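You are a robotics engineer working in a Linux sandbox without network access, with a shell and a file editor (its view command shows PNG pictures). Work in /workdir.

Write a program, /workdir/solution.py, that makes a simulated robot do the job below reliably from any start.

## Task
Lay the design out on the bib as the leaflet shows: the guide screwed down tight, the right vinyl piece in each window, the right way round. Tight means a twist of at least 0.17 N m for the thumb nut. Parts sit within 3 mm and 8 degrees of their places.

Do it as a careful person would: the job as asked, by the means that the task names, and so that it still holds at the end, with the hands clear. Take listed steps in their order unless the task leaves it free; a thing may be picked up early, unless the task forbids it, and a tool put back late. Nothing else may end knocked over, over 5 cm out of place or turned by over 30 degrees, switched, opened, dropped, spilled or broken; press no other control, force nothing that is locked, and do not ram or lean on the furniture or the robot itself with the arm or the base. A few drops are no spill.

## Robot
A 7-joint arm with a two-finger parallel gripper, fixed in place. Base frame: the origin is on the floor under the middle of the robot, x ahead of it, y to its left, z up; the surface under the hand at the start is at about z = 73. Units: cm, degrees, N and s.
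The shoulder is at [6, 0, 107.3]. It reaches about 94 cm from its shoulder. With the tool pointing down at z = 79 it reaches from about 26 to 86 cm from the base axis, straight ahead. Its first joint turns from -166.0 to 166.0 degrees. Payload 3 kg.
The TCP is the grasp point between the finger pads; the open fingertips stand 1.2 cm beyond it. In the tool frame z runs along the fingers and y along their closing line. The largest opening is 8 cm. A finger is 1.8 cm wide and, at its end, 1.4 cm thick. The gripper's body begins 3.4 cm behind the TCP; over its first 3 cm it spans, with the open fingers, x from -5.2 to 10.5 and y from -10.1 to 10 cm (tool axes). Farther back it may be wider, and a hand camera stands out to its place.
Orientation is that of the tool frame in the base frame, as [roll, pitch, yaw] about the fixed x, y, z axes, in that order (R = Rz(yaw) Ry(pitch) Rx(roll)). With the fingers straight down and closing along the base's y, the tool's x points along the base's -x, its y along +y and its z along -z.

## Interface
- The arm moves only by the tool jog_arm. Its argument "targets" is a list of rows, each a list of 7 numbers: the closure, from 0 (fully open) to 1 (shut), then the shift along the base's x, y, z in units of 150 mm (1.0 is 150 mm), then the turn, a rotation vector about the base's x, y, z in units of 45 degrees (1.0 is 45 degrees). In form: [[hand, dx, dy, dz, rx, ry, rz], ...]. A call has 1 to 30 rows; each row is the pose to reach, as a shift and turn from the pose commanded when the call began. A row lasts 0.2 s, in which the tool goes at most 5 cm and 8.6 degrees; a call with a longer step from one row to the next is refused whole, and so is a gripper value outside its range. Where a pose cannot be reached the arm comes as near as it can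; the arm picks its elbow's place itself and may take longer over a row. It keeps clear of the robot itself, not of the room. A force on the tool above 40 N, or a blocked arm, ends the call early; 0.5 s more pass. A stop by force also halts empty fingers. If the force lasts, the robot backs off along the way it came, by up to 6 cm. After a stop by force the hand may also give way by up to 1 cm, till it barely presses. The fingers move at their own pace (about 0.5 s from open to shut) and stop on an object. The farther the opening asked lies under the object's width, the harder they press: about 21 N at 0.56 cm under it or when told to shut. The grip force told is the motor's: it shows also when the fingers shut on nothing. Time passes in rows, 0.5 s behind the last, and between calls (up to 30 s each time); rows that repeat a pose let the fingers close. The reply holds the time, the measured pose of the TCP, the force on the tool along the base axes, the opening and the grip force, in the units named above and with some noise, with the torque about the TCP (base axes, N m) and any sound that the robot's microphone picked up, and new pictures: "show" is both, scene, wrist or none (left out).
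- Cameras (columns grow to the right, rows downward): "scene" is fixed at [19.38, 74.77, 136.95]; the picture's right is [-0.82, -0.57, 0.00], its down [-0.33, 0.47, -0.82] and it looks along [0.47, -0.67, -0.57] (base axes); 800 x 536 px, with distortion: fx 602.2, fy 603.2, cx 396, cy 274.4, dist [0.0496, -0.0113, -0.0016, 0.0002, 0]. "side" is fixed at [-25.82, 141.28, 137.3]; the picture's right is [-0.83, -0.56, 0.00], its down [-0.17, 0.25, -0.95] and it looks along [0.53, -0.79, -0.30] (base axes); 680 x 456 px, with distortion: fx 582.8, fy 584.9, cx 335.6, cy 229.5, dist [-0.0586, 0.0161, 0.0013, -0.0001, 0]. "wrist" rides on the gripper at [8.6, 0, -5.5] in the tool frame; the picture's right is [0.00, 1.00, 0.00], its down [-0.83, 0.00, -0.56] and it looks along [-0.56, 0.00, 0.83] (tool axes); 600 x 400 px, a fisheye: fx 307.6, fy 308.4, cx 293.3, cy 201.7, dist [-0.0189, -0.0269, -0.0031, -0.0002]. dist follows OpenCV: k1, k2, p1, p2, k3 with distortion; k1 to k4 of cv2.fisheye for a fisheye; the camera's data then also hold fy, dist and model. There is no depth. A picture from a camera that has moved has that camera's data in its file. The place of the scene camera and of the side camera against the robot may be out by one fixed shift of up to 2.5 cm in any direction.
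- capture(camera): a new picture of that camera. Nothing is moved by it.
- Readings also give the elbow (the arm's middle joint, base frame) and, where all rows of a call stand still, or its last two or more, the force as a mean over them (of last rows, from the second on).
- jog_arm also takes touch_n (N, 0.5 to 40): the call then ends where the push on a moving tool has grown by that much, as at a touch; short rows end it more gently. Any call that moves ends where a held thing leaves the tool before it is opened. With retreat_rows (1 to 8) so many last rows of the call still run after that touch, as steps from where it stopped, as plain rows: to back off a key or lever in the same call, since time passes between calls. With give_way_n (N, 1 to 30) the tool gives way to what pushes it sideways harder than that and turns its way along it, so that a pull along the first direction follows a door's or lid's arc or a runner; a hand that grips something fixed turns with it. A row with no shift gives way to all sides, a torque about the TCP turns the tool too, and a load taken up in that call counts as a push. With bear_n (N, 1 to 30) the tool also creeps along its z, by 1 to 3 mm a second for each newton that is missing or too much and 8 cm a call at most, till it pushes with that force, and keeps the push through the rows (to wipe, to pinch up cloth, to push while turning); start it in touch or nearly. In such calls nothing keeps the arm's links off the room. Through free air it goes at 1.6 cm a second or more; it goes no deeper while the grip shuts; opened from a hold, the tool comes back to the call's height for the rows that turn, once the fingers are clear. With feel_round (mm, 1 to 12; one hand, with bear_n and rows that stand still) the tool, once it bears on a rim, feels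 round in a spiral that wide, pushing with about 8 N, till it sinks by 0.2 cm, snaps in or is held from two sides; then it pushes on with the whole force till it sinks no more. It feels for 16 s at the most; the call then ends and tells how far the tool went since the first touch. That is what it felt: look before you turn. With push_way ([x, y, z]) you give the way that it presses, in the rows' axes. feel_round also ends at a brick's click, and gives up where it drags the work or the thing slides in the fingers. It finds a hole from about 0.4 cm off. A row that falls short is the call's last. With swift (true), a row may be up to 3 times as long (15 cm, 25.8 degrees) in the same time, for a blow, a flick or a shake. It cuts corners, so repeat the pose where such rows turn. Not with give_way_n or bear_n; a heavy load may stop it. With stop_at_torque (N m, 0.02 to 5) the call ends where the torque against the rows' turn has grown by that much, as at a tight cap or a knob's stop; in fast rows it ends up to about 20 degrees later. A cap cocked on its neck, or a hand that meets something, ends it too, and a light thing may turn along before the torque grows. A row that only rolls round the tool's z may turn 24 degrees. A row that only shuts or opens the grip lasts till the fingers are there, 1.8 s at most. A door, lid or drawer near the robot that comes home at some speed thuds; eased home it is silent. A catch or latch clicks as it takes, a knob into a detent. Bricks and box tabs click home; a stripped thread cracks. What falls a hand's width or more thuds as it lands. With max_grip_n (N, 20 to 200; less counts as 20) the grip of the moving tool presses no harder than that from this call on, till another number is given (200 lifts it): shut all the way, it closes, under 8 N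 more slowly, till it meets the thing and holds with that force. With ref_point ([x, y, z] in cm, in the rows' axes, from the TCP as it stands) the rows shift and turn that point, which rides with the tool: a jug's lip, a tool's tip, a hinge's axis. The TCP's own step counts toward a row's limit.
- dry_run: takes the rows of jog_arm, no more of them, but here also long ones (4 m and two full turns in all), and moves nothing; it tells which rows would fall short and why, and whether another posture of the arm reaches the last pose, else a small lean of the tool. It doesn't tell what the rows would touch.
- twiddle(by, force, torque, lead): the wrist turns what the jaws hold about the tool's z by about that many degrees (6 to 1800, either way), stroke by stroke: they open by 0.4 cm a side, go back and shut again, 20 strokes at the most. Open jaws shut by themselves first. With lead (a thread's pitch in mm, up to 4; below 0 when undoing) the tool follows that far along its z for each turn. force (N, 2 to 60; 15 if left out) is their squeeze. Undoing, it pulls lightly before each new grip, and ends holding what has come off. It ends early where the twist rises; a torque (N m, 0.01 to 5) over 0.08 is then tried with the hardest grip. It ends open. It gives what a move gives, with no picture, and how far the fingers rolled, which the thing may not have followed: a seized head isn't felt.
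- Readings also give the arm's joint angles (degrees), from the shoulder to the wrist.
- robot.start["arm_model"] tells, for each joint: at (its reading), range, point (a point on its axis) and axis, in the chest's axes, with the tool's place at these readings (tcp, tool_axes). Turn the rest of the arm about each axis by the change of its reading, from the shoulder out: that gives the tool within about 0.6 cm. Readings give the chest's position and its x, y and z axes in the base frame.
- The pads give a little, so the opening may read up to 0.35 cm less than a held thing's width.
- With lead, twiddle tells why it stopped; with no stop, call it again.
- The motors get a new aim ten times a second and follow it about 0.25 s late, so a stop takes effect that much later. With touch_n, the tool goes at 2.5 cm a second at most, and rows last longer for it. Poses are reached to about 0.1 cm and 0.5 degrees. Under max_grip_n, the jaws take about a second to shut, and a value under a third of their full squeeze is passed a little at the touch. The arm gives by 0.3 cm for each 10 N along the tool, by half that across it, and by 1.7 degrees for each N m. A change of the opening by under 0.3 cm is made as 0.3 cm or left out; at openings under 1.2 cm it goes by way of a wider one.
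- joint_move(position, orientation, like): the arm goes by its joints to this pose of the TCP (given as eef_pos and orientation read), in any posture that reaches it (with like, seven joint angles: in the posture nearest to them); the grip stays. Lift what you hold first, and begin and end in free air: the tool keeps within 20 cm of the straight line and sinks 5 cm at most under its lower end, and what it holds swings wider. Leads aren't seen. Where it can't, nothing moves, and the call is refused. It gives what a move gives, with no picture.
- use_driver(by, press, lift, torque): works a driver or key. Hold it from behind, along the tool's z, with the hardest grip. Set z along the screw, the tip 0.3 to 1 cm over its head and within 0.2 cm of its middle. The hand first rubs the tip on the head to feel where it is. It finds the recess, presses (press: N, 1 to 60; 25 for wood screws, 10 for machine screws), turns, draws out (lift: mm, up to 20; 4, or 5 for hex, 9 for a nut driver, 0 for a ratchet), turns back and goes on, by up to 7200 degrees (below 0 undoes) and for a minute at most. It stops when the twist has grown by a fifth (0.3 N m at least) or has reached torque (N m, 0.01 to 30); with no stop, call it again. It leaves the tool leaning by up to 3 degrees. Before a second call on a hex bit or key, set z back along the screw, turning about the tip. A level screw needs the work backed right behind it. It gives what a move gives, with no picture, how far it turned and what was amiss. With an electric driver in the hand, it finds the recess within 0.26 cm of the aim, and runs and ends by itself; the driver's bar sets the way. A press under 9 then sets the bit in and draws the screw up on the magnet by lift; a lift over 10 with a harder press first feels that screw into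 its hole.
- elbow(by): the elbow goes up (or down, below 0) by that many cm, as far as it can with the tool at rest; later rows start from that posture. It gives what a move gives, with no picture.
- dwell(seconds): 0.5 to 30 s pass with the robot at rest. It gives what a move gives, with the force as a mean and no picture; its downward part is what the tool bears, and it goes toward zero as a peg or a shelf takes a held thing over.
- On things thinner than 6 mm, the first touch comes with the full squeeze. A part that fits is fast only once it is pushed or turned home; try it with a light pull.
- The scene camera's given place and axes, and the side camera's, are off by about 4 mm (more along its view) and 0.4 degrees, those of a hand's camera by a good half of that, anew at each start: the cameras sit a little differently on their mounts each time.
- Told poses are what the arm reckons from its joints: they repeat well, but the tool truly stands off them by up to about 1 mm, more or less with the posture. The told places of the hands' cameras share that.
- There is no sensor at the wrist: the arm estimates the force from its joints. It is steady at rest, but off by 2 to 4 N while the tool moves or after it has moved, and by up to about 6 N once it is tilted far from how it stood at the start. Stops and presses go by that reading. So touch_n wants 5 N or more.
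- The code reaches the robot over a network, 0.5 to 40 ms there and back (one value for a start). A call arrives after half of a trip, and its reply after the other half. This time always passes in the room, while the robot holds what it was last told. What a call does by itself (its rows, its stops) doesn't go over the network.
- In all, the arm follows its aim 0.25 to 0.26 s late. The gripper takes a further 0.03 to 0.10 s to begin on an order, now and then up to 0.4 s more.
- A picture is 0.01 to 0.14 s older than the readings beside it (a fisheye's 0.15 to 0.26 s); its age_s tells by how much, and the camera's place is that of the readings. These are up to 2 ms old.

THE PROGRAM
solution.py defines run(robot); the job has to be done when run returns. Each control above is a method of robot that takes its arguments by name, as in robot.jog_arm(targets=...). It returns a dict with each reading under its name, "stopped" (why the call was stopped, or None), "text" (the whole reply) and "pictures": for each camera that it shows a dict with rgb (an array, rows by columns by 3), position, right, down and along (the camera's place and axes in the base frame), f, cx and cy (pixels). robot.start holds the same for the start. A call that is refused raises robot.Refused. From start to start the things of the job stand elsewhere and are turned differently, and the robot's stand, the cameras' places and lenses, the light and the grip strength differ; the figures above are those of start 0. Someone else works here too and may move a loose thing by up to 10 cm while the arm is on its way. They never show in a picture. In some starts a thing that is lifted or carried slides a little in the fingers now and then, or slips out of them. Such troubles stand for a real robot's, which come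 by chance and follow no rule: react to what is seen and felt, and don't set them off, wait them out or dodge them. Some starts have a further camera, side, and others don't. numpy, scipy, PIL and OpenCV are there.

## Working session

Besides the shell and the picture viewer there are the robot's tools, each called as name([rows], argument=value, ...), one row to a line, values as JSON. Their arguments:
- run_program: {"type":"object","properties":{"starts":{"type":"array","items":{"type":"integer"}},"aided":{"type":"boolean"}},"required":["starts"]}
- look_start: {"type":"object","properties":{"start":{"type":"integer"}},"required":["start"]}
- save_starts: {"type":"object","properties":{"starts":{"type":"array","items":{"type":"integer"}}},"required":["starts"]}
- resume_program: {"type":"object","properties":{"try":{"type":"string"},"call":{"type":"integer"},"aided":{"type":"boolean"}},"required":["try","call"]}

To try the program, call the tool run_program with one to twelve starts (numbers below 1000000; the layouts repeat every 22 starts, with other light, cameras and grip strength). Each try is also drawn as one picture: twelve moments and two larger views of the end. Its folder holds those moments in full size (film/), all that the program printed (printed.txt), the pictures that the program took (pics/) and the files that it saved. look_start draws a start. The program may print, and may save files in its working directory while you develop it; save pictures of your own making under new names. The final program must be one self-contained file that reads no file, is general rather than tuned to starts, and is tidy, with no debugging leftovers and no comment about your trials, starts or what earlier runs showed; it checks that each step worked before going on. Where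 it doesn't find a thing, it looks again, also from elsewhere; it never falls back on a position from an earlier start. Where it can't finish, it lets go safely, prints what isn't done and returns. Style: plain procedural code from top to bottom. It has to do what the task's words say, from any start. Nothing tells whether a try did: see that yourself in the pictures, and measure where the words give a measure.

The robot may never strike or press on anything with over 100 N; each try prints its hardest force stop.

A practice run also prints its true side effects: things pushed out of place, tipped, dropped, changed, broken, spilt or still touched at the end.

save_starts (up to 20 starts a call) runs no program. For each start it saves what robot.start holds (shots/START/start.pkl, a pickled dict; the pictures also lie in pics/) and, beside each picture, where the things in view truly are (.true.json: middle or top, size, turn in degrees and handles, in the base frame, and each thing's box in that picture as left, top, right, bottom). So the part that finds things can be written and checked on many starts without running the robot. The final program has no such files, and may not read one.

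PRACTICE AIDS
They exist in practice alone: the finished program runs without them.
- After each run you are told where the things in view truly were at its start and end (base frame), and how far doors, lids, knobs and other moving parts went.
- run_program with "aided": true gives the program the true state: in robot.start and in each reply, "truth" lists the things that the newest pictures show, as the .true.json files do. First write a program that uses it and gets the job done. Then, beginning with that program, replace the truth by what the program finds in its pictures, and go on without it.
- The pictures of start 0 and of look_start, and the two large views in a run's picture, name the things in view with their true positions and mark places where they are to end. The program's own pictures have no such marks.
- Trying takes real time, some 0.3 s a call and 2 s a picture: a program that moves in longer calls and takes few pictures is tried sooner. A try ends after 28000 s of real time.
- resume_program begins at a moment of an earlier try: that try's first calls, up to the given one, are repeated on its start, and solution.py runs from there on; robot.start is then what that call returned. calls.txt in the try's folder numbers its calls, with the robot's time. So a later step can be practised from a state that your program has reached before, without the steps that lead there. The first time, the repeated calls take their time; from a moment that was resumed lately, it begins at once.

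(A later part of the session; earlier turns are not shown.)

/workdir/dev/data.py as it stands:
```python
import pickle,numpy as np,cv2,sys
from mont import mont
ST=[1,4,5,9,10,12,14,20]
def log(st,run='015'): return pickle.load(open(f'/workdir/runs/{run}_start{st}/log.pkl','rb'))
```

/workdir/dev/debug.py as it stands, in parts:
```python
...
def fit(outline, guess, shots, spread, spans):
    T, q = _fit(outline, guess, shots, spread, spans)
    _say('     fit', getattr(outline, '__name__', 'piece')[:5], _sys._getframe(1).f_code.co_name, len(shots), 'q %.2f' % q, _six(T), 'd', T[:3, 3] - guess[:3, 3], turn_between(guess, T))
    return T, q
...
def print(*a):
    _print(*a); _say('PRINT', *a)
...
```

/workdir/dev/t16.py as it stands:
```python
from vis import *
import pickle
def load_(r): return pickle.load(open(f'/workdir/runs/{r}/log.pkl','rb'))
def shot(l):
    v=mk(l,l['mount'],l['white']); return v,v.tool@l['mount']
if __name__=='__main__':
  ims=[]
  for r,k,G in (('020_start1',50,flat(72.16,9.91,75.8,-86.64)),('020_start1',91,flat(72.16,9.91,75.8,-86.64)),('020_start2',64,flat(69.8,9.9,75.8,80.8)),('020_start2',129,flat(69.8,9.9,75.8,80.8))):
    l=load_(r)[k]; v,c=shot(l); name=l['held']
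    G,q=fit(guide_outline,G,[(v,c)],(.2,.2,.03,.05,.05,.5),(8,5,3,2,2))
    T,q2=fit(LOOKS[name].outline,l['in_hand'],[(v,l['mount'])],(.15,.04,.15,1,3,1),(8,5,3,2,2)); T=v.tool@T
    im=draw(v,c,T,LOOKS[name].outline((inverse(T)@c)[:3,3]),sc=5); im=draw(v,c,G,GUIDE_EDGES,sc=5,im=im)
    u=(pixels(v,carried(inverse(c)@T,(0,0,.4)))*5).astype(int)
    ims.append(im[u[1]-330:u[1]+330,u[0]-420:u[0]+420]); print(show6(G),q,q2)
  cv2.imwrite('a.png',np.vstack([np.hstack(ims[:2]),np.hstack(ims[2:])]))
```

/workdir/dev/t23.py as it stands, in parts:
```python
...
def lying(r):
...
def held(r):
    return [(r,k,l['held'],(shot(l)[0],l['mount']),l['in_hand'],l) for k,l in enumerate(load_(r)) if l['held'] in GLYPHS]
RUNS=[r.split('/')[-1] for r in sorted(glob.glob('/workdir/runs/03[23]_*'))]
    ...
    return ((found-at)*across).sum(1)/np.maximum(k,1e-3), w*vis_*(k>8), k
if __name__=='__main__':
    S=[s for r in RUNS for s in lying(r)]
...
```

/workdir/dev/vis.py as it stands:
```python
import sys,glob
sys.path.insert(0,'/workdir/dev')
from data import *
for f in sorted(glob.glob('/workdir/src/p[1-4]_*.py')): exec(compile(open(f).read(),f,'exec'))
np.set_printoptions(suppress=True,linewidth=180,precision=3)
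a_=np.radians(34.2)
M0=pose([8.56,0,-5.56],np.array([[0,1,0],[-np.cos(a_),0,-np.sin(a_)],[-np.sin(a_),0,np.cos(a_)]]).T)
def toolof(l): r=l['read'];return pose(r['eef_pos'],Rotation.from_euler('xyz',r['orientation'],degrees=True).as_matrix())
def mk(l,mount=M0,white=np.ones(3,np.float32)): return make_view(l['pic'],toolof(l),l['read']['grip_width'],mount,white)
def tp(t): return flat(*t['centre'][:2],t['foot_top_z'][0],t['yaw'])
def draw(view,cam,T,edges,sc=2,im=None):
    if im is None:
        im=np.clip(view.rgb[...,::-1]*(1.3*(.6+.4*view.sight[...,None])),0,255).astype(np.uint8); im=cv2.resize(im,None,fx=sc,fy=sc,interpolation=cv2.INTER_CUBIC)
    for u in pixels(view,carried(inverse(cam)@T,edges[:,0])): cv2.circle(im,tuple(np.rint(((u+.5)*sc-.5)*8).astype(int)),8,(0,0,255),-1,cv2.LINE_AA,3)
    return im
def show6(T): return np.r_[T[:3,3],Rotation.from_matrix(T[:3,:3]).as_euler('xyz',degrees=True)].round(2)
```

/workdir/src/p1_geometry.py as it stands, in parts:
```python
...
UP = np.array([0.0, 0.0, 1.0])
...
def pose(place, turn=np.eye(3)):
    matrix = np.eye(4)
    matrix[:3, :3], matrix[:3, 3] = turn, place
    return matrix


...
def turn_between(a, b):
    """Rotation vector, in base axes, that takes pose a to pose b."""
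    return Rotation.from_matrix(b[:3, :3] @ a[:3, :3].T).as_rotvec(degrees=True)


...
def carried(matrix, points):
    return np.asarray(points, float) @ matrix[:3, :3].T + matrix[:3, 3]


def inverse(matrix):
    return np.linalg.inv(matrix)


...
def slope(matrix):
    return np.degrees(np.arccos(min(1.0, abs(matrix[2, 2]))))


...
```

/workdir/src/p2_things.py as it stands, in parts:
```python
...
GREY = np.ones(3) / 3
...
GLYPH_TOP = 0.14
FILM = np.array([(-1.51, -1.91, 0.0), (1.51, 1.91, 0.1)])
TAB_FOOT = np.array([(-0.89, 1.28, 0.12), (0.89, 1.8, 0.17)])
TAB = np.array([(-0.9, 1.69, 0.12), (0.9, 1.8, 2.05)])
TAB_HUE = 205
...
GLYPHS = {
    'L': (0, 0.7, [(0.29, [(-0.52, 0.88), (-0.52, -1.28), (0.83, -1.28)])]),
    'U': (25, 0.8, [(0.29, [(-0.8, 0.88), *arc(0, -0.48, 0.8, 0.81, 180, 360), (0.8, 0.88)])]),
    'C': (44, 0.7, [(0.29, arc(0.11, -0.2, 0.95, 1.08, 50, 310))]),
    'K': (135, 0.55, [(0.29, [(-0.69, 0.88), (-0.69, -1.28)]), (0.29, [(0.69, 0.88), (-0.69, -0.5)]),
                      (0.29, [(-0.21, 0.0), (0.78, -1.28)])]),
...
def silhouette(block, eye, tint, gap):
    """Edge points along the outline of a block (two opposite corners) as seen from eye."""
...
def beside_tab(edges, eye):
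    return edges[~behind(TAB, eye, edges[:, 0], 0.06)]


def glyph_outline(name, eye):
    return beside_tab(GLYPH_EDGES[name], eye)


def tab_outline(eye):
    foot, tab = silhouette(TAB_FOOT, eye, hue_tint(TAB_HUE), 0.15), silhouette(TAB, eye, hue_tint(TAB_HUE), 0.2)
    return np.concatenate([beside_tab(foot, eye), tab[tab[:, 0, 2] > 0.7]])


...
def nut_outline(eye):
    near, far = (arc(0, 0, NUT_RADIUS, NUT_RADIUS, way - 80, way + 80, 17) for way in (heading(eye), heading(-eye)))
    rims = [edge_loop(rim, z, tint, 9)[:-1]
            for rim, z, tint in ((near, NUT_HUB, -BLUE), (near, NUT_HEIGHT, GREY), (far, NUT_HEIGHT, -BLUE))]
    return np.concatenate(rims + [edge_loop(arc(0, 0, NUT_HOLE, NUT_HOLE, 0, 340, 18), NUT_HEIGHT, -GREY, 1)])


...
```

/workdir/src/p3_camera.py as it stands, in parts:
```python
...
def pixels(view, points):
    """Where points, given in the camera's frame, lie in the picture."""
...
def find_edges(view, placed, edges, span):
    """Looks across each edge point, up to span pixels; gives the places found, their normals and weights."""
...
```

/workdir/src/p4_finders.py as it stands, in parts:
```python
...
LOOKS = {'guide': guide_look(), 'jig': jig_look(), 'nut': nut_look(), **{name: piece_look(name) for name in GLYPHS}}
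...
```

View /workdir/dev/a.png

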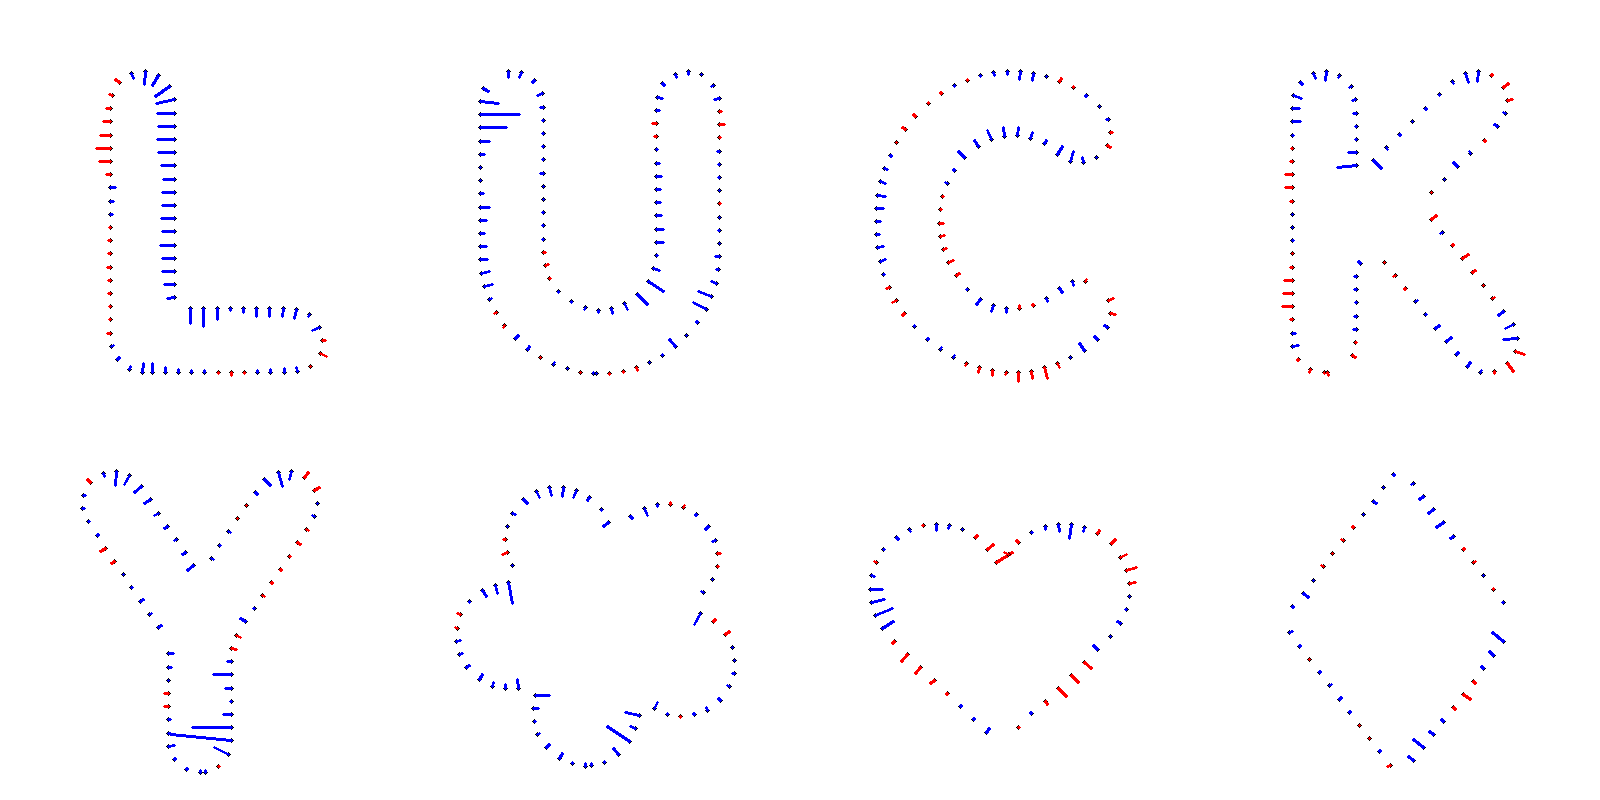

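```bash
cd /workdir/dev && cat > t24.py <<'EOF'
from t23 import *
H=[s for r in RUNS for s in held(r)]
S=[s for r in RUNS for s in lying(r)]
def groups(items,tag):
    G={}
    for name,sh,T in items:
        eye=(inverse(T)@sh[1])[:3,3]
        for part,E in (('tab',tab_outline(eye)),('film',beside_tab(silhouette(FILM, eye, 1.5 * GREY, 0.3), eye))):
            v,c=sh; placed=inverse(c)@T
            found,across,w,seen=find_edges(v,placed,E,3)
            at=pixels(v,carried(placed,E[:,0])); k=np.linalg.norm(pixels(v,carried(placed,E[:,0]+.01*E[:,1]))-at,axis=1)/.01
            d=((found-at)*across).sum(1)
            sc=307/np.linalg.norm(eye)
            for e,dd,ww in zip(E,d,w):
                if ww>.5:
                    p=part if part=='film' or e[0,2]>.5 else 'foot'
                    o=e[2].copy()
                    if p!='film': o[0]=abs(o[0])
                    G.setdefault((p,tuple(o.astype(int))),[]).append((dd,dd/sc))
    for k in sorted(G):
        a=np.array(G[k]); 
        if len(a)>100: print(tag,k,len(a),'px %.2f cm %.3f  mad %.2f'%(*np.median(a,0),np.median(abs(a[:,0]-np.median(a[:,0])))))
groups([(n,sh,fit(LOOKS[n].outline,T,[sh],(.3,.3,.3,.01,.01,3),(3,2,2))[0]) for r,k,n,sh,T in S],'lying')
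def square(T):
    y=UP*0+(0,np.sign(T[1,1]),0); z=T[:3,2]-(T[:3,2]@y)*y; z/=np.linalg.norm(z)
    g=carried(T,(0,1.745,.85)); R=np.array([np.cross(y,z),y,z]).T
    return pose(g*(1,0,1),R)@pose((0,-1.745,-.85))
groups([(n,sh,fit(LOOKS[n].outline,square(T),[sh],(.3,.1,.3,.01,3,.01),(5,3,2,2))[0]) for r,k,n,sh,T,l in H],'held')
EOF
time python t24.py
```

```text
lying ('film', (np.int64(-1), np.int64(0), np.int64(-1))) 1342 px -0.75 cm -0.040  mad 0.56
lying ('film', (np.int64(-1), np.int64(0), np.int64(1))) 2435 px 0.14 cm 0.007  mad 0.18
lying ('film', (np.int64(0), np.int64(-1), np.int64(-1))) 424 px -0.01 cm -0.000  mad 0.14
lying ('film', (np.int64(0), np.int64(-1), np.int64(1))) 2644 px 0.08 cm 0.004  mad 0.13
lying ('film', (np.int64(0), np.int64(1), np.int64(-1))) 668 px 0.21 cm 0.011  mad 0.18
lying ('film', (np.int64(0), np.int64(1), np.int64(1))) 1711 px 0.32 cm 0.016  mad 0.19
lying ('film', (np.int64(1), np.int64(0), np.int64(-1))) 2325 px -0.59 cm -0.030  mad 0.49
lying ('film', (np.int64(1), np.int64(0), np.int64(1))) 1597 px 0.26 cm 0.014  mad 0.16
lying ('foot', (np.int64(0), np.int64(-1), np.int64(-1))) 972 px -0.33 cm -0.020  mad 0.13
lying ('foot', (np.int64(0), np.int64(-1), np.int64(1))) 2532 px -0.21 cm -0.010  mad 0.14
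lying ('foot', (np.int64(1), np.int64(0), np.int64(-1))) 592 px 0.01 cm 0.000  mad 0.13
lying ('foot', (np.int64(1), np.int64(0), np.int64(1))) 561 px -0.26 cm -0.013  mad 0.20
lying ('tab', (np.int64(0), np.int64(-1), np.int64(1))) 1436 px 0.48 cm 0.023  mad 0.29
lying ('tab', (np.int64(0), np.int64(1), np.int64(1))) 1925 px -0.01 cm -0.001  mad 0.23
lying ('tab', (np.int64(1), np.int64(-1), np.int64(0))) 2237 px -0.15 cm -0.008  mad 0.64
lying ('tab', (np.int64(1), np.int64(1), np.int64(0))) 2219 px -0.33 cm -0.017  mad 0.23
held ('film', (np.int64(-1), np.int64(0), np.int64(-1))) 1197 px -0.59 cm -0.022  mad 0.27
held ('film', (np.int64(-1), np.int64(0), np.int64(1))) 1035 px 0.19 cm 0.007  mad 0.24
held ('film', (np.int64(0), np.int64(-1), np.int64(1))) 3264 px -0.08 cm -0.003  mad 0.14
held ('film', (np.int64(0), np.int64(1), np.int64(1))) 1209 px 0.01 cm 0.000  mad 0.13
held ('film', (np.int64(1), np.int64(0), np.int64(-1))) 3041 px -0.35 cm -0.013  mad 0.19
held ('film', (np.int64(1), np.int64(0), np.int64(1))) 412 px 0.31 cm 0.011  mad 0.22
held ('foot', (np.int64(0), np.int64(-1), np.int64(1))) 941 px -0.18 cm -0.007  mad 0.12
held ('foot', (np.int64(1), np.int64(0), np.int64(-1))) 658 px 0.11 cm 0.004  mad 0.19
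real	0m12.288s
user	0m10.114s
sys	0m2.325s
```

```bash
cd /workdir/dev && cat > t25.py <<'EOF'
from t23 import *
import vis
H=[]
for r in RUNS:
    for s in held(r):
        if 'pick_up' in s[5]['tag']: prior=s[4]; n=0
        n+=1
        if n<=3: H.append((*s,prior,n))
def ev(tag,outl,spread=(.5,.1,.5,.3,3,.3),verbose=False):
    D=[]
    for r,k,name,sh,T,l,prior,n in H:
        F,q=fit(partial(outl,name),prior,[sh],spread,(8,5,3,2,2))
        m=carried(F,(0,0,0))-carried(prior,(0,0,0)); los=carried(prior,(0,0,0))-l['mount'][:3,3]; los[1]=0; los/=np.linalg.norm(los)
        D.append((m@los,m@np.cross(los,(0,1,0)),m[1],*turn_between(prior,F),q,np.sign(prior[1,1]),list(GLYPHS).index(name),RUNS.index(r),n))
    D=np.array(D)
    mad=lambda a:1.48*np.median(abs(a-np.median(a,0)),0)
    print(tag,'med',np.median(D[:,:7],0).round(3),'mad',mad(D[:,:7]).round(3))
    if verbose:
        for c,lab in ((7,'side'),(8,'glyph'),(9,'run'),(10,'n')):
            for u in np.unique(D[:,c]): a=D[D[:,c]==u]; print('   ',lab,u,len(a),np.median(a[:,:7],0).round(2),mad(a[:,:7]).round(2))
    return D
def variant(film,glyph=True,tab=True):
    def outl(name,eye):
        return np.concatenate([glyph_outline(name, eye)[:None if glyph else 1], tab_outline(eye)[:None if tab else 1], beside_tab(silhouette(np.array(film), eye, 1.5 * GREY, 0.3), eye)])
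    return outl
if __name__=='__main__':
    ev('now',piece_outline,verbose=True)
    ev('now free',piece_outline,(.5,.1,.5,3,3,3),verbose=True)
    for z0,z1,hx in ((.03,.1,1.51),(.05,.1,1.51),(.05,.11,1.5),(.1,.11,1.51)):
        ev(f'{z0} {z1} {hx}',variant([(-hx,-hx-.4,z0),(hx,hx+.4,z1)]))
EOF
time python t25.py
```

```text
now med [ 0.042 -0.013  0.004 -0.041  0.214  0.058  0.984] mad [0.074 0.022 0.014 0.108 0.571 0.133 0.024]
    side -1.0 222 [ 0.04 -0.01 -0.   -0.05  0.2   0.04  0.99] [0.07 0.02 0.01 0.12 0.5  0.13 0.02]
    side 1.0 90 [ 0.04 -0.01  0.02 -0.02  0.31  0.1   0.98] [0.08 0.02 0.01 0.08 0.78 0.08 0.02]
    glyph 0.0 45 [ 0.06 -0.02 -0.    0.02 -0.72  0.18  0.95] [0.06 0.03 0.02 0.14 0.63 0.12 0.08]
    glyph 1.0 39 [ 0.04 -0.01  0.   -0.02  0.21  0.03  0.99] [0.07 0.02 0.01 0.09 0.22 0.09 0.02]
    glyph 2.0 39 [ 0.02 -0.02 -0.   -0.09  0.32  0.03  0.99] [0.04 0.02 0.01 0.07 0.47 0.08 0.02]
    glyph 3.0 39 [ 0.06 -0.01  0.01 -0.08  0.04  0.    0.99] [0.08 0.03 0.01 0.09 0.43 0.15 0.02]
    glyph 4.0 42 [ 0.06 -0.    0.01 -0.09  0.62  0.09  0.97] [0.12 0.03 0.01 0.18 0.41 0.09 0.02]
    glyph 5.0 36 [ 0.04 -0.01  0.   -0.03  0.16  0.1   0.99] [0.07 0.02 0.01 0.1  0.43 0.1  0.02]
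    glyph 6.0 36 [ 0.05 -0.02  0.    0.01  0.34 -0.03  0.98] [0.13 0.02 0.01 0.1  0.67 0.11 0.02]
    glyph 7.0 36 [ 0.04 -0.02  0.01 -0.04  0.58  0.09  1.  ] [0.05 0.02 0.01 0.04 0.28 0.13 0.  ]
    run 0.0 24 [ 0.02 -0.01 -0.01 -0.03  0.22  0.    0.99] [0.05 0.02 0.01 0.06 0.37 0.09 0.02]
    run 1.0 24 [-0.02 -0.01 -0.01 -0.09  0.11  0.15  0.99] [0.05 0.05 0.01 0.21 0.5  0.07 0.02]
    run 2.0 24 [ 0.04 -0.02  0.    0.01  0.28  0.05  0.99] [0.04 0.01 0.01 0.13 0.74 0.11 0.02]
    run 3.0 27 [ 0.05 -0.02  0.01 -0.06  0.04  0.07  0.99] [0.04 0.01 0.01 0.08 0.54 0.1  0.02]
    run 4.0 24 [ 0.02 -0.02 -0.   -0.05  0.29  0.08  0.93] [0.08 0.02 0.01 0.1  0.33 0.16 0.06]
    run 5.0 24 [ 0.05 -0.01  0.01 -0.03  0.42  0.01  0.97] [0.03 0.01 0.01 0.07 0.32 0.06 0.04]
    run 6.0 27 [ 0.04  0.01  0.01 -0.08 -0.01  0.07  0.99] [0.08 0.05 0.01 0.1  0.65 0.08 0.02]
    run 7.0 27 [ 0.09 -0.02  0.03 -0.03  0.56  0.09  1.  ] [0.08 0.02 0.01 0.09 0.53 0.06 0.  ]
    run 8.0 24 [ 0.06 -0.03 -0.01 -0.05  0.4   0.03  0.97] [0.07 0.05 0.01 0.07 0.38 0.14 0.04]
    run 9.0 24 [ 0.09 -0.02 -0.   -0.08  0.36  0.11  0.99] [0.1  0.03 0.01 0.12 0.6  0.14 0.02]
    run 10.0 15 [-0.   -0.    0.01  0.    0.21 -0.02  0.98] [0.03 0.01 0.01 0.16 0.22 0.1  0.03]
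    run 11.0 24 [ 0.07 -0.01 -0.01 -0.   -0.06  0.08  0.98] [0.07 0.02 0.01 0.1  0.4  0.21 0.03]
    run 12.0 24 [ 0.06 -0.01  0.01 -0.02 -0.16  0.07  0.99] [0.06 0.01 0.01 0.08 0.45 0.17 0.02]
    n 1.0 104 [ 0.06 -0.01  0.01 -0.02  0.2   0.05  0.99] [0.07 0.02 0.01 0.09 0.59 0.12 0.02]
    n 2.0 104 [ 0.03 -0.01  0.   -0.06  0.29  0.08  0.96] [0.08 0.02 0.02 0.12 0.65 0.14 0.06]
    n 3.0 104 [ 0.04 -0.01  0.   -0.03  0.18  0.05  0.99] [0.07 0.02 0.02 0.11 0.56 0.12 0.02]
now free med [ 0.052 -0.014  0.004 -0.073  0.269  0.09   0.978] mad [0.071 0.022 0.015 0.443 0.599 0.408 0.033]
    side -1.0 222 [ 0.05 -0.01 -0.   -0.13  0.24 -0.01  0.98] [0.07 0.02 0.01 0.46 0.51 0.42 0.03]
    side 1.0 90 [ 0.05 -0.01  0.01  0.11  0.42  0.26  0.98] [0.08 0.02 0.01 0.43 0.71 0.3  0.03]
    glyph 0.0 45 [ 0.01 -0.02 -0.01  0.64 -0.66  0.64  0.93] [0.05 0.03 0.02 0.65 0.58 0.3  0.09]
    glyph 1.0 39 [ 0.04 -0.01  0.   -0.02  0.18  0.04  0.99] [0.07 0.02 0.02 0.17 0.21 0.22 0.02]
    glyph 2.0 39 [ 0.03 -0.02  0.   -0.26  0.37 -0.04  0.98] [0.04 0.02 0.02 0.27 0.49 0.29 0.03]
    glyph 3.0 39 [ 0.07 -0.    0.01 -0.28  0.1  -0.1   0.98] [0.07 0.03 0.01 0.31 0.46 0.35 0.03]
    glyph 4.0 42 [ 0.08 -0.    0.01 -0.19  0.83  0.1   0.97] [0.1  0.03 0.02 1.14 0.39 0.7  0.02]
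    glyph 5.0 36 [ 0.04 -0.01  0.    0.07  0.16  0.22  0.99] [0.07 0.02 0.01 0.31 0.39 0.29 0.02]
    glyph 6.0 36 [ 0.06 -0.02  0.   -0.05  0.39 -0.14  0.98] [0.11 0.02 0.01 0.43 0.8  0.28 0.02]
    glyph 7.0 36 [ 0.06 -0.02  0.01 -0.03  0.63  0.13  1.  ] [0.05 0.02 0.01 0.29 0.34 0.32 0.  ]
    run 0.0 24 [ 0.01 -0.01 -0.01 -0.01  0.27 -0.11  0.99] [0.05 0.02 0.01 0.3  0.39 0.35 0.02]
    run 1.0 24 [-0.   -0.01 -0.01 -0.11  0.37  0.17  0.98] [0.07 0.04 0.02 0.76 0.53 0.3  0.02]
    run 2.0 24 [ 0.03 -0.02  0.    0.2   0.44  0.24  0.98] [0.06 0.01 0.01 0.45 0.6  0.29 0.03]
    run 3.0 27 [ 0.06 -0.02  0.02 -0.08  0.08  0.1   0.99] [0.03 0.   0.01 0.44 0.55 0.27 0.02]
    run 4.0 24 [ 0.05 -0.02  0.   -0.08  0.33  0.17  0.93] [0.1  0.02 0.01 0.69 0.31 0.66 0.05]
    run 5.0 24 [ 0.05 -0.01  0.01 -0.15  0.41 -0.04  0.97] [0.05 0.01 0.01 0.2  0.43 0.26 0.04]
    run 6.0 27 [ 0.05  0.01  0.01 -0.17  0.2   0.06  0.99] [0.07 0.05 0.01 0.61 0.64 0.43 0.02]
    run 7.0 27 [ 0.09 -0.03  0.03  0.01  0.65  0.21  1.  ] [0.12 0.02 0.01 0.53 0.46 0.24 0.  ]
    run 8.0 24 [ 0.08 -0.03 -0.01 -0.2   0.42 -0.09  0.96] [0.07 0.05 0.01 0.42 0.42 0.5  0.06]
    run 9.0 24 [ 0.06 -0.01 -0.    0.15  0.47  0.28  0.98] [0.09 0.02 0.01 0.71 0.56 0.6  0.02]
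    run 10.0 15 [ 0.01  0.    0.01  0.01  0.19 -0.12  0.97] [0.04 0.02 0.01 0.63 0.27 0.3  0.04]
    run 11.0 24 [ 0.06 -0.01 -0.01  0.06  0.05  0.17  0.97] [0.06 0.01 0.01 0.6  0.52 0.68 0.04]
    run 12.0 24 [ 0.06 -0.01  0.01 -0.03 -0.16  0.12  0.99] [0.05 0.01 0.02 0.25 0.51 0.28 0.02]
    n 1.0 104 [ 0.06 -0.01  0.01 -0.07  0.26  0.05  0.99] [0.07 0.02 0.01 0.42 0.58 0.34 0.02]
    n 2.0 104 [ 0.04 -0.01  0.   -0.1   0.3   0.13  0.96] [0.08 0.02 0.02 0.57 0.74 0.56 0.05]
    n 3.0 104 [ 0.04 -0.01  0.   -0.01  0.18  0.1   0.98] [0.06 0.02 0.01 0.4  0.59 0.36 0.02]
0.03 0.1 1.51 med [ 0.033 -0.016  0.003 -0.022 -0.08   0.066  0.989] mad [0.07  0.022 0.015 0.105 0.481 0.136 0.017]
0.05 0.1 1.51 med [ 0.023 -0.018  0.001 -0.01  -0.335  0.081  0.989] mad [0.07  0.023 0.015 0.112 0.446 0.163 0.016]
0.05 0.11 1.5 med [-0.01  -0.02  -0.005 -0.004 -0.332  0.083  0.989] mad [0.069 0.024 0.017 0.119 0.438 0.169 0.016]
0.1 0.11 1.51 med [ 0.022 -0.023  0.001  0.049 -0.836  0.08   0.971] mad [0.071 0.024 0.016 0.132 0.536 0.173 0.043]
real	0m28.054s
user	0m27.051s
sys	0m0.871s
```

```bash
cd /workdir/dev && cat > t26.py <<'EOF'
from t23 import *
N=[]
for r in RUNS:
    for k,l in enumerate(load_(r)):
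        if l['held']=='nut':
            if 'pick_up' in l['tag']: prior=l['in_hand']; n=0
            n+=1
            if n<=3: N.append((r,k,(shot(l)[0],l['mount']),prior,n,l))
def evn(tag,outl,spread=(.5,.1,.5,.01,.01,.01),verbose=False):
    D=[]
    for r,k,sh,prior,n,l in N:
        F,q=fit(outl,prior,[sh],spread,(8,5,3,2,2))
        m=carried(F,(0,0,0))-carried(prior,(0,0,0)); los=carried(prior,(0,0,.7))-l['mount'][:3,3]; los[1]=0; los/=np.linalg.norm(los)
        D.append((m@los,m@np.cross(los,(0,1,0)),m[1],*turn_between(prior,F)[:2],q,RUNS.index(r),n))
    D=np.array(D)
    mad=lambda a:1.48*np.median(abs(a-np.median(a,0)),0)
    print(tag,'med',np.median(D[:,:6],0).round(3),'mad',mad(D[:,:6]).round(3),'minq',D[:,5].min().round(2))
    if verbose:
        for c,lab in ((6,'run'),(7,'n')):
            for u in np.unique(D[:,c]): a=D[D[:,c]==u]; print('   ',lab,u,len(a),np.median(a[:,:6],0).round(2),mad(a[:,:6]).round(2))
if __name__=='__main__':
    evn('pinned',nut_outline,verbose=True); evn('free',nut_outline,(.15,.04,.15,1,3,1))
    ims=[]
    for r,k,sh,prior,n,l in N[::13][:6]:
        v,c=sh; F,q=fit(nut_outline,prior,[sh],(.01,.03,.01,.1,.1,.1),(5,3,2,2))
        E=nut_outline((inverse(F)@c)[:3,3]); im=draw(v,c,F,E,sc=5)
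        found,across,w,seen=find_edges(v,inverse(c)@F,E,3)
        for u,ww in zip(found,w):
            if ww>.2: cv2.circle(im,tuple(np.rint(((u+.5)*5-.5)*8).astype(int)),10,(0,255,0),-1,cv2.LINE_AA,3)
        u=(pixels(v,carried(inverse(c)@F,(0,0,.7)))*5).astype(int)
        ims.append(im[u[1]-230:u[1]+230,u[0]-260:u[0]+260]); print(r,k,q)
    cv2.imwrite('a.png',np.vstack([np.hstack(ims[:3]),np.hstack(ims[3:])]))
EOF
time python t26.py
```

```text
pinned med [-0.003 -0.004  0.008  0.    -0.     0.81 ] mad [0.059 0.024 0.008 0.    0.    0.064] minq 0.61
    run 0.0 6 [-0.04  0.   -0.   -0.    0.    0.84] [0.02 0.02 0.   0.   0.   0.05]
    run 1.0 6 [-0.05 -0.03  0.   -0.    0.    0.77] [0.03 0.01 0.   0.   0.   0.06]
    run 2.0 6 [-0.01 -0.02  0.01 -0.    0.    0.86] [0.02 0.01 0.   0.   0.   0.06]
    run 3.0 6 [ 0.02 -0.02  0.02 -0.   -0.    0.84] [0.03 0.03 0.01 0.   0.   0.08]
    run 4.0 6 [-0.03 -0.01  0.01  0.   -0.    0.81] [0.07 0.03 0.   0.   0.   0.03]
    run 5.0 6 [-0.04 -0.01  0.02  0.   -0.    0.84] [0.05 0.01 0.   0.   0.   0.02]
    run 6.0 6 [ 0.08 -0.01  0.01  0.   -0.    0.82] [0.08 0.04 0.   0.   0.   0.02]
    run 7.0 6 [ 0.05 -0.    0.02  0.    0.    0.74] [0.07 0.   0.01 0.   0.   0.04]
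    run 8.0 6 [ 0.   -0.   -0.01  0.   -0.    0.84] [0.06 0.   0.   0.   0.   0.03]
    run 9.0 6 [-0.03  0.03 -0.   -0.    0.    0.75] [0.03 0.   0.   0.   0.   0.05]
    run 10.0 6 [-0.   -0.    0.01  0.   -0.    0.73] [0.02 0.   0.   0.   0.   0.1 ]
    run 11.0 6 [ 0.06 -0.01  0.01  0.   -0.    0.83] [0.03 0.02 0.   0.   0.   0.11]
    run 12.0 6 [-0.06 -0.01  0.01 -0.   -0.    0.82] [0.09 0.04 0.   0.   0.   0.07]
    n 1.0 26 [-0.02 -0.01  0.01  0.   -0.    0.8 ] [0.04 0.03 0.01 0.   0.   0.07]
    n 2.0 26 [ 0.01 -0.    0.01  0.    0.    0.83] [0.06 0.03 0.01 0.   0.   0.04]
    n 3.0 26 [-0.   -0.    0.01  0.   -0.    0.8 ] [0.06 0.02 0.01 0.   0.   0.09]
free med [ 0.057 -0.002  0.007  0.107 -0.785  0.825] mad [0.095 0.026 0.008 0.256 1.324 0.06 ] minq 0.66
032_start10 32 0.8627450980392157
032_start9 33 0.9019607843137255
033_start111 34 0.8269230769230769
033_start115 49 0.8461538461538461
033_start117 45 0.7655980961737582
033_start122 74 0.6730769230769231
real	0m4.178s
user	0m3.787s
sys	0m0.557s
```

View /workdir/dev/a.png

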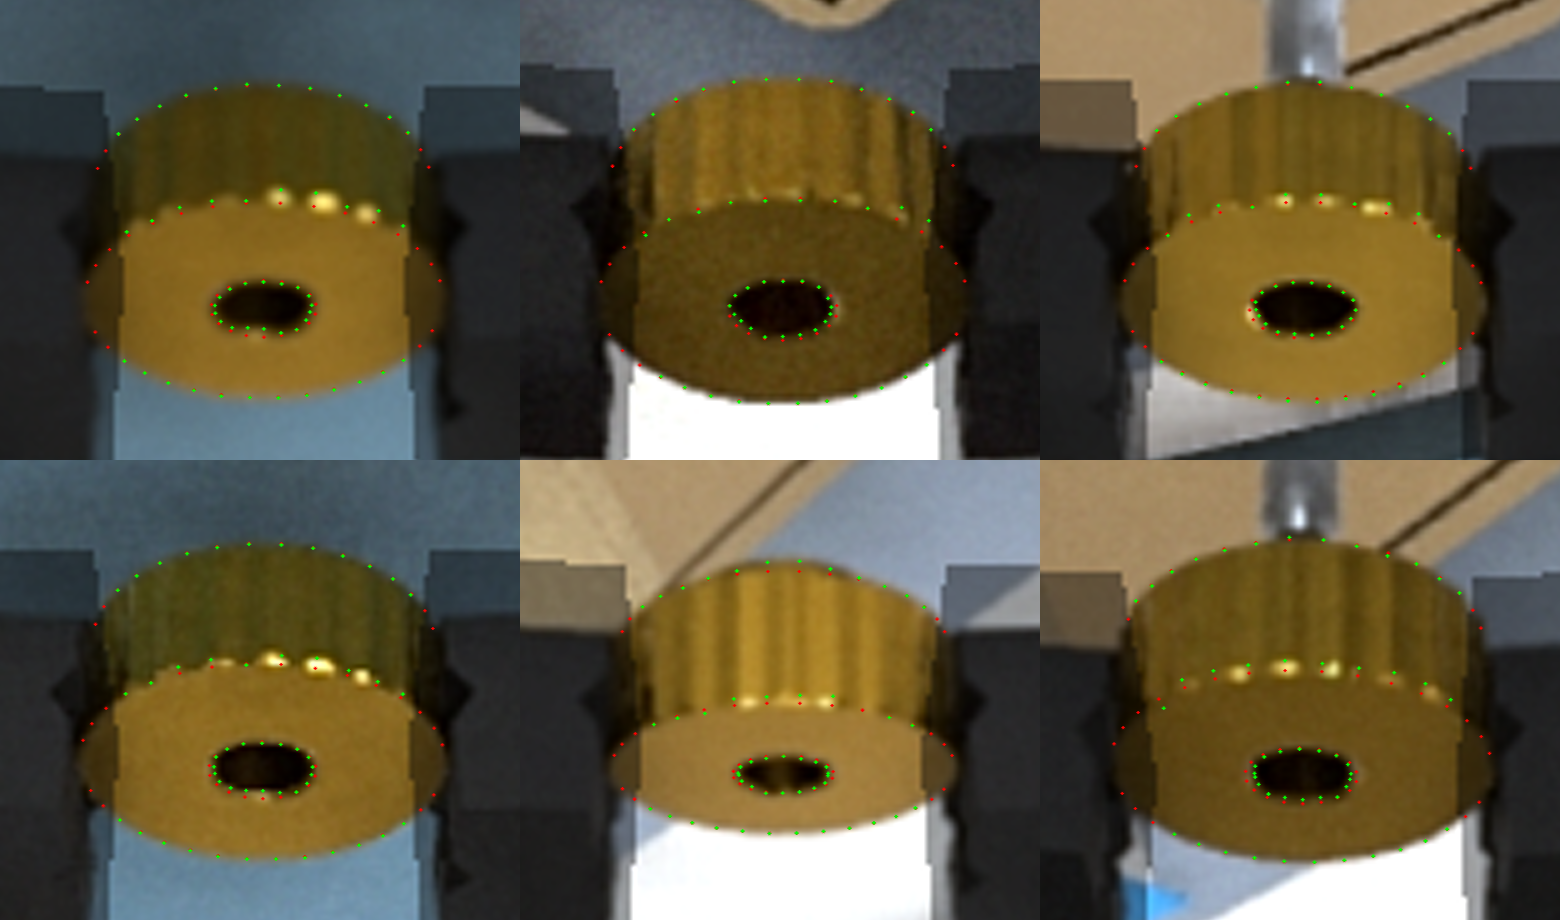

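```bash
cd /workdir && cp -r src src_bak_033 && python - <<'EOF'
import re
p='/workdir/src/p2_things.py'; s=open(p).read()
s=s.replace("FILM = np.array([(-1.51, -1.91, 0.0), (1.51, 1.91, 0.1)])","FILM = np.array([(-1.51, -1.91, 0.03), (1.51, 1.91, 0.1)])")
s=s.replace("TAB_FOOT = np.array([(-0.89, 1.28, 0.12), (0.89, 1.8, 0.17)])","TAB_FOOT = np.array([(-0.89, 1.29, 0.12), (0.89, 1.8, 0.17)])")
s=s.replace("TAB = np.array([(-0.9, 1.69, 0.12), (0.9, 1.8, 2.05)])","TAB = np.array([(-0.89, 1.67, 0.12), (0.89, 1.8, 2.05)])")
s=s.replace("[(0.29, [(-0.52, 0.88), (-0.52, -1.28), (0.83, -1.28)])]","[(0.28, [(-0.54, 0.88), (-0.54, -1.28), (0.83, -1.28)])]")
open(p,'w').write(s)
EOF
cd dev && python t23.py && python t25.py | head -12
```

```text
L 45 tilt bias [ 0.36 -0.78 -0.05  0.92] [0.63 1.53 0.36 0.07] rms 0.011 mean -0.001
U 40 tilt bias [ 0.25 -0.2  -0.07  0.96] [0.34 0.48 0.15 0.03] rms 0.013 mean -0.007
C 39 tilt bias [ 0.28 -0.37 -0.05  0.97] [0.47 0.39 0.15 0.03] rms 0.009 mean -0.002
K 39 tilt bias [ 0.34 -0.14  0.    0.97] [0.52 0.49 0.16 0.03] rms 0.01 mean -0.003
Y 42 tilt bias [ 0.26 -0.14 -0.05  0.95] [0.58 0.4  0.18 0.03] rms 0.019 mean -0.007
flower 44 tilt bias [ 0.26  0.02 -0.03  0.96] [0.6  0.76 0.11 0.03] rms 0.013 mean -0.008
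heart 36 tilt bias [ 0.34 -0.08 -0.06  0.96] [0.33 0.59 0.12 0.04] rms 0.013 mean 0.001
diamond 36 tilt bias [ 0.17 -0.07 -0.01  0.95] [0.4  0.52 0.15 0.03] rms 0.009 mean -0.004
now med [ 0.04  -0.016  0.004 -0.027 -0.104  0.06   1.   ] mad [0.067 0.024 0.013 0.104 0.469 0.128 0.   ]
    side -1.0 222 [ 0.04 -0.02  0.   -0.02 -0.12  0.07  1.  ] [0.06 0.02 0.01 0.11 0.43 0.14 0.  ]
    side 1.0 90 [ 0.04 -0.01  0.02 -0.04  0.04  0.04  0.99] [0.09 0.03 0.01 0.06 0.5  0.1  0.02]
    glyph 0.0 45 [ 0.05 -0.02  0.   -0.02 -0.75  0.18  0.95] [0.05 0.04 0.02 0.11 0.38 0.11 0.07]
    glyph 1.0 39 [ 0.05 -0.01  0.   -0.02 -0.02  0.06  1.  ] [0.06 0.02 0.01 0.11 0.26 0.11 0.  ]
    glyph 2.0 39 [ 0.03 -0.02  0.   -0.05 -0.09  0.04  0.99] [0.04 0.02 0.01 0.1  0.31 0.09 0.02]
    glyph 3.0 39 [ 0.04 -0.01  0.01 -0.02 -0.26  0.03  1.  ] [0.08 0.03 0.01 0.11 0.37 0.16 0.  ]
    glyph 4.0 42 [ 0.05 -0.    0.01 -0.04  0.16  0.07  0.97] [0.12 0.03 0.02 0.11 0.34 0.11 0.02]
    glyph 5.0 36 [ 0.04 -0.02  0.   -0.02 -0.14  0.1   1.  ] [0.07 0.02 0.01 0.07 0.44 0.13 0.  ]
    glyph 6.0 36 [ 0.04 -0.02  0.    0.   -0.07 -0.01  1.  ] [0.13 0.02 0.01 0.15 0.68 0.08 0.  ]
    glyph 7.0 36 [ 0.04 -0.03  0.01 -0.04  0.05  0.04  1.  ] [0.05 0.02 0.01 0.05 0.29 0.07 0.  ]
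    run 0.0 24 [ 0.02 -0.01 -0.    0.05 -0.16  0.01  1.  ] [0.06 0.03 0.01 0.08 0.21 0.09 0.  ]
```

```bash
cd /workdir/dev && cat > t27.py <<'EOF'
from t23 import *
def tile(sh,F,outl,ctr=(0,0,.4),sc=5,w=260,h=230):
    v,c=sh; E=outl((inverse(F)@c)[:3,3]); im=draw(v,c,F,E,sc=sc)
    found,across,w_,seen=find_edges(v,inverse(c)@F,E,3)
    for u,ww in zip(found,w_):
        if ww>.2: cv2.circle(im,tuple(np.rint(((u+.5)*sc-.5)*8).astype(int)),10,(0,255,0),-1,cv2.LINE_AA,3)
    u=(pixels(v,carried(inverse(c)@F,ctr))*sc).astype(int)+500
    im=cv2.copyMakeBorder(im,500,500,500,500,0)
    return im[u[1]-h:u[1]+h,u[0]-w:u[0]+w]
if __name__=='__main__':
    S=[s for r in RUNS for s in lying(r) if s[2]=='L']
    out=[]
    for r,k,n,sh,T in S:
        T1,q=fit(LOOKS[n].outline,T,[sh],(.3,.3,.3,3,3,3),(3,2,2))
        T,q=fit(LOOKS[n].outline,T,[sh],(.3,.3,.3,.01,.01,3),(3,2,2))
        out.append((slope(T1),r,k,q,tile(sh,T,LOOKS[n].outline)))
    out.sort(key=lambda x:-x[0]); print([(round(o[0],1),o[1][-3:],o[2],round(o[3],2)) for o in out[:12]])
    ims=[o[4] for o in out[3:9]]
    cv2.imwrite('a.png',np.vstack([np.hstack(ims[:3]),np.hstack(ims[3:])]))
EOF
python t27.py
```

```text
[(np.float64(6.8), '116', 63, np.float64(0.82)), (np.float64(3.2), 't10', 53, np.float64(0.84)), (np.float64(3.2), '116', 65, np.float64(0.77)), (np.float64(2.7), '114', 56, np.float64(0.84)), (np.float64(2.5), '111', 51, np.float64(0.91)), (np.float64(2.3), '122', 81, np.float64(0.81)), (np.float64(2.3), '110', 52, np.float64(0.93)), (np.float64(2.2), '110', 63, np.float64(0.9)), (np.float64(2.1), '114', 58, np.float64(0.81)), (np.float64(2.0), '116', 53, np.float64(0.8)), (np.float64(2.0), '114', 57, np.float64(0.82)), (np.float64(2.0), '116', 64, np.float64(0.86))]
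```

View /workdir/dev/a.png

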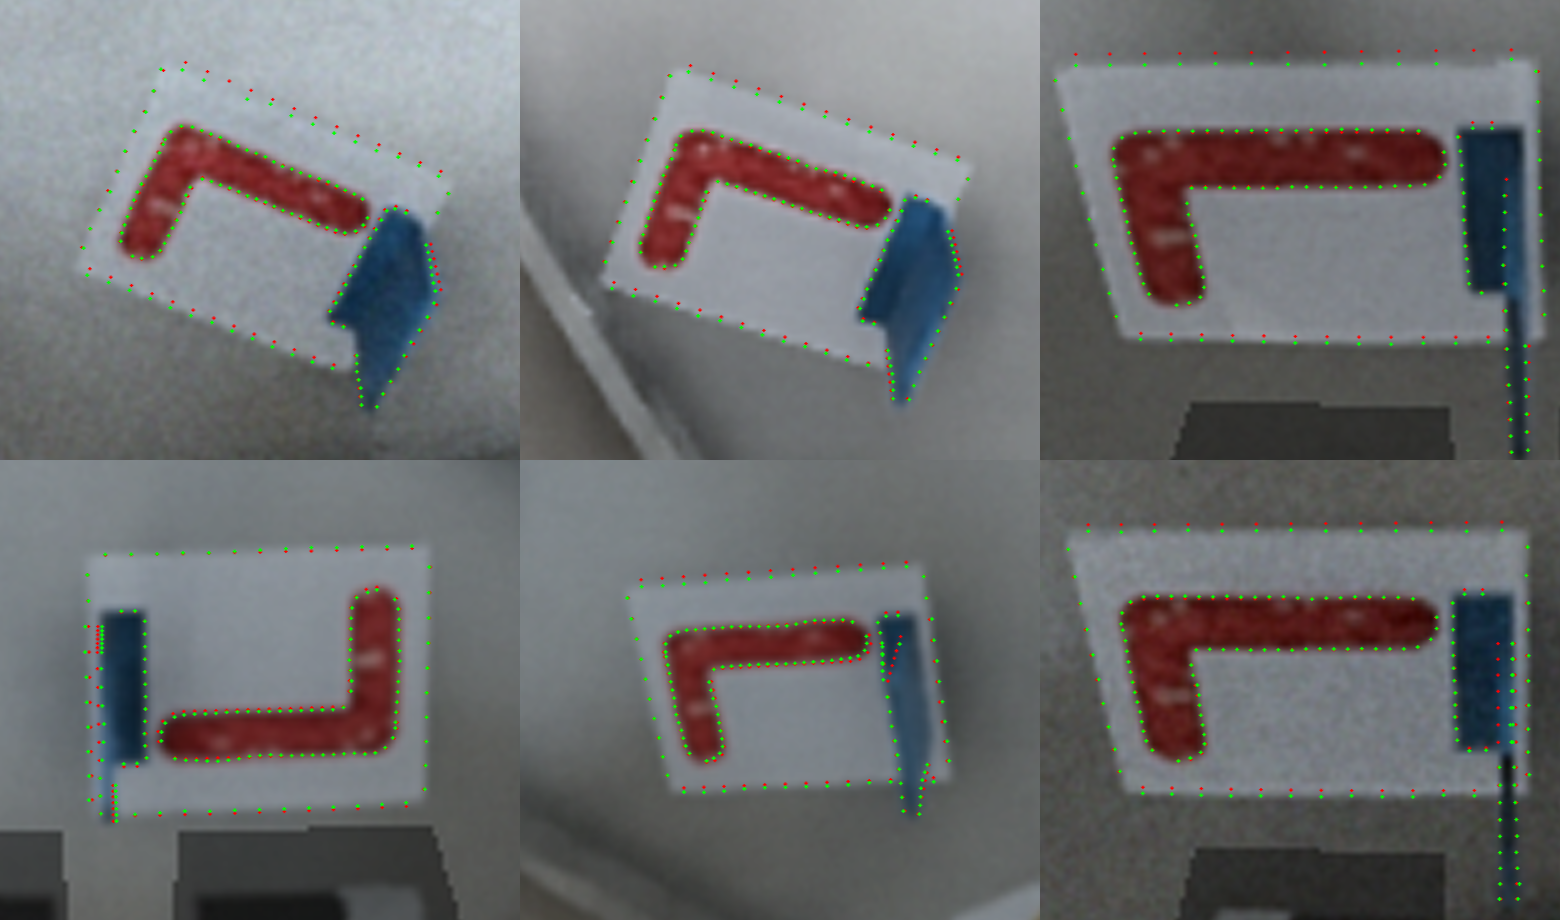

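```bash
cd /workdir/dev && cat > t28.py <<'EOF'
from t23 import *
S=[s for r in RUNS for s in lying(r)]
def rest(eye): return np.concatenate([tab_outline(eye), beside_tab(silhouette(FILM, eye, 1.5 * GREY, 0.15), eye)])
for name in GLYPHS:
    D=[]
    for r,k,n,sh,T in S:
        if n!=name: continue
        A,q=fit(rest,T,[sh],(.3,.3,.3,.01,.01,3),(4,3,2,2))
        B,q2=fit(partial(glyph_outline,n),A,[sh],(.3,.3,.001,.01,.01,3),(4,3,2,2))
        eye=(inverse(A)@sh[1])[:3,3]
        if q>.8: D.append((*(inverse(A)@B)[:2,3],turn_between(A,B)[2],q,q2,*eye[:2]/eye[2]))
    D=np.array(D); 
    cx=np.linalg.lstsq(np.c_[np.ones(len(D)),D[:,5]],D[:,0],rcond=None)[0]; cy=np.linalg.lstsq(np.c_[np.ones(len(D)),D[:,6]],D[:,1],rcond=None)[0]
    print(name,len(D),np.median(D[:,:5],0).round(3),D[:,:3].std(0).round(3),'x',cx.round(3),'y',cy.round(3))
EOF
python t28.py
```

```text
L 44 [-0.051 -0.01  -0.094  0.96   1.   ] [0.029 0.017 0.373] x [-0.057  0.043] y [-0.014  0.043]
U 39 [ 0.025 -0.002  0.049  0.983  0.99 ] [0.026 0.004 0.228] x [0.    0.048] y [-0.002  0.005]
C 39 [0.009 0.001 0.232 0.965 1.   ] [0.026 0.009 0.478] x [-0.01   0.044] y [-0.003  0.03 ]
K 39 [ 0.007 -0.007  0.161  0.978  1.   ] [0.029 0.005 0.209] x [-0.005  0.048] y [-0.007 -0.001]
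Y 42 [-0.007 -0.007 -0.188  0.95   0.97 ] [0.033 0.011 0.203] x [-0.002  0.047] y [-0.01   0.029]
flower 43 [-0.001  0.002  0.089  0.956  1.   ] [0.025 0.01  0.236] x [-0.006  0.044] y [-0.     0.022]
heart 35 [ 0.027 -0.001 -0.037  0.966  1.   ] [0.029 0.007 0.283] x [-0.001  0.05 ] y [-0.004  0.019]
diamond 35 [ 0.003  0.002 -0.048  0.956  1.   ] [0.033 0.008 0.238] x [0.002 0.047] y [-0.002  0.023]
```

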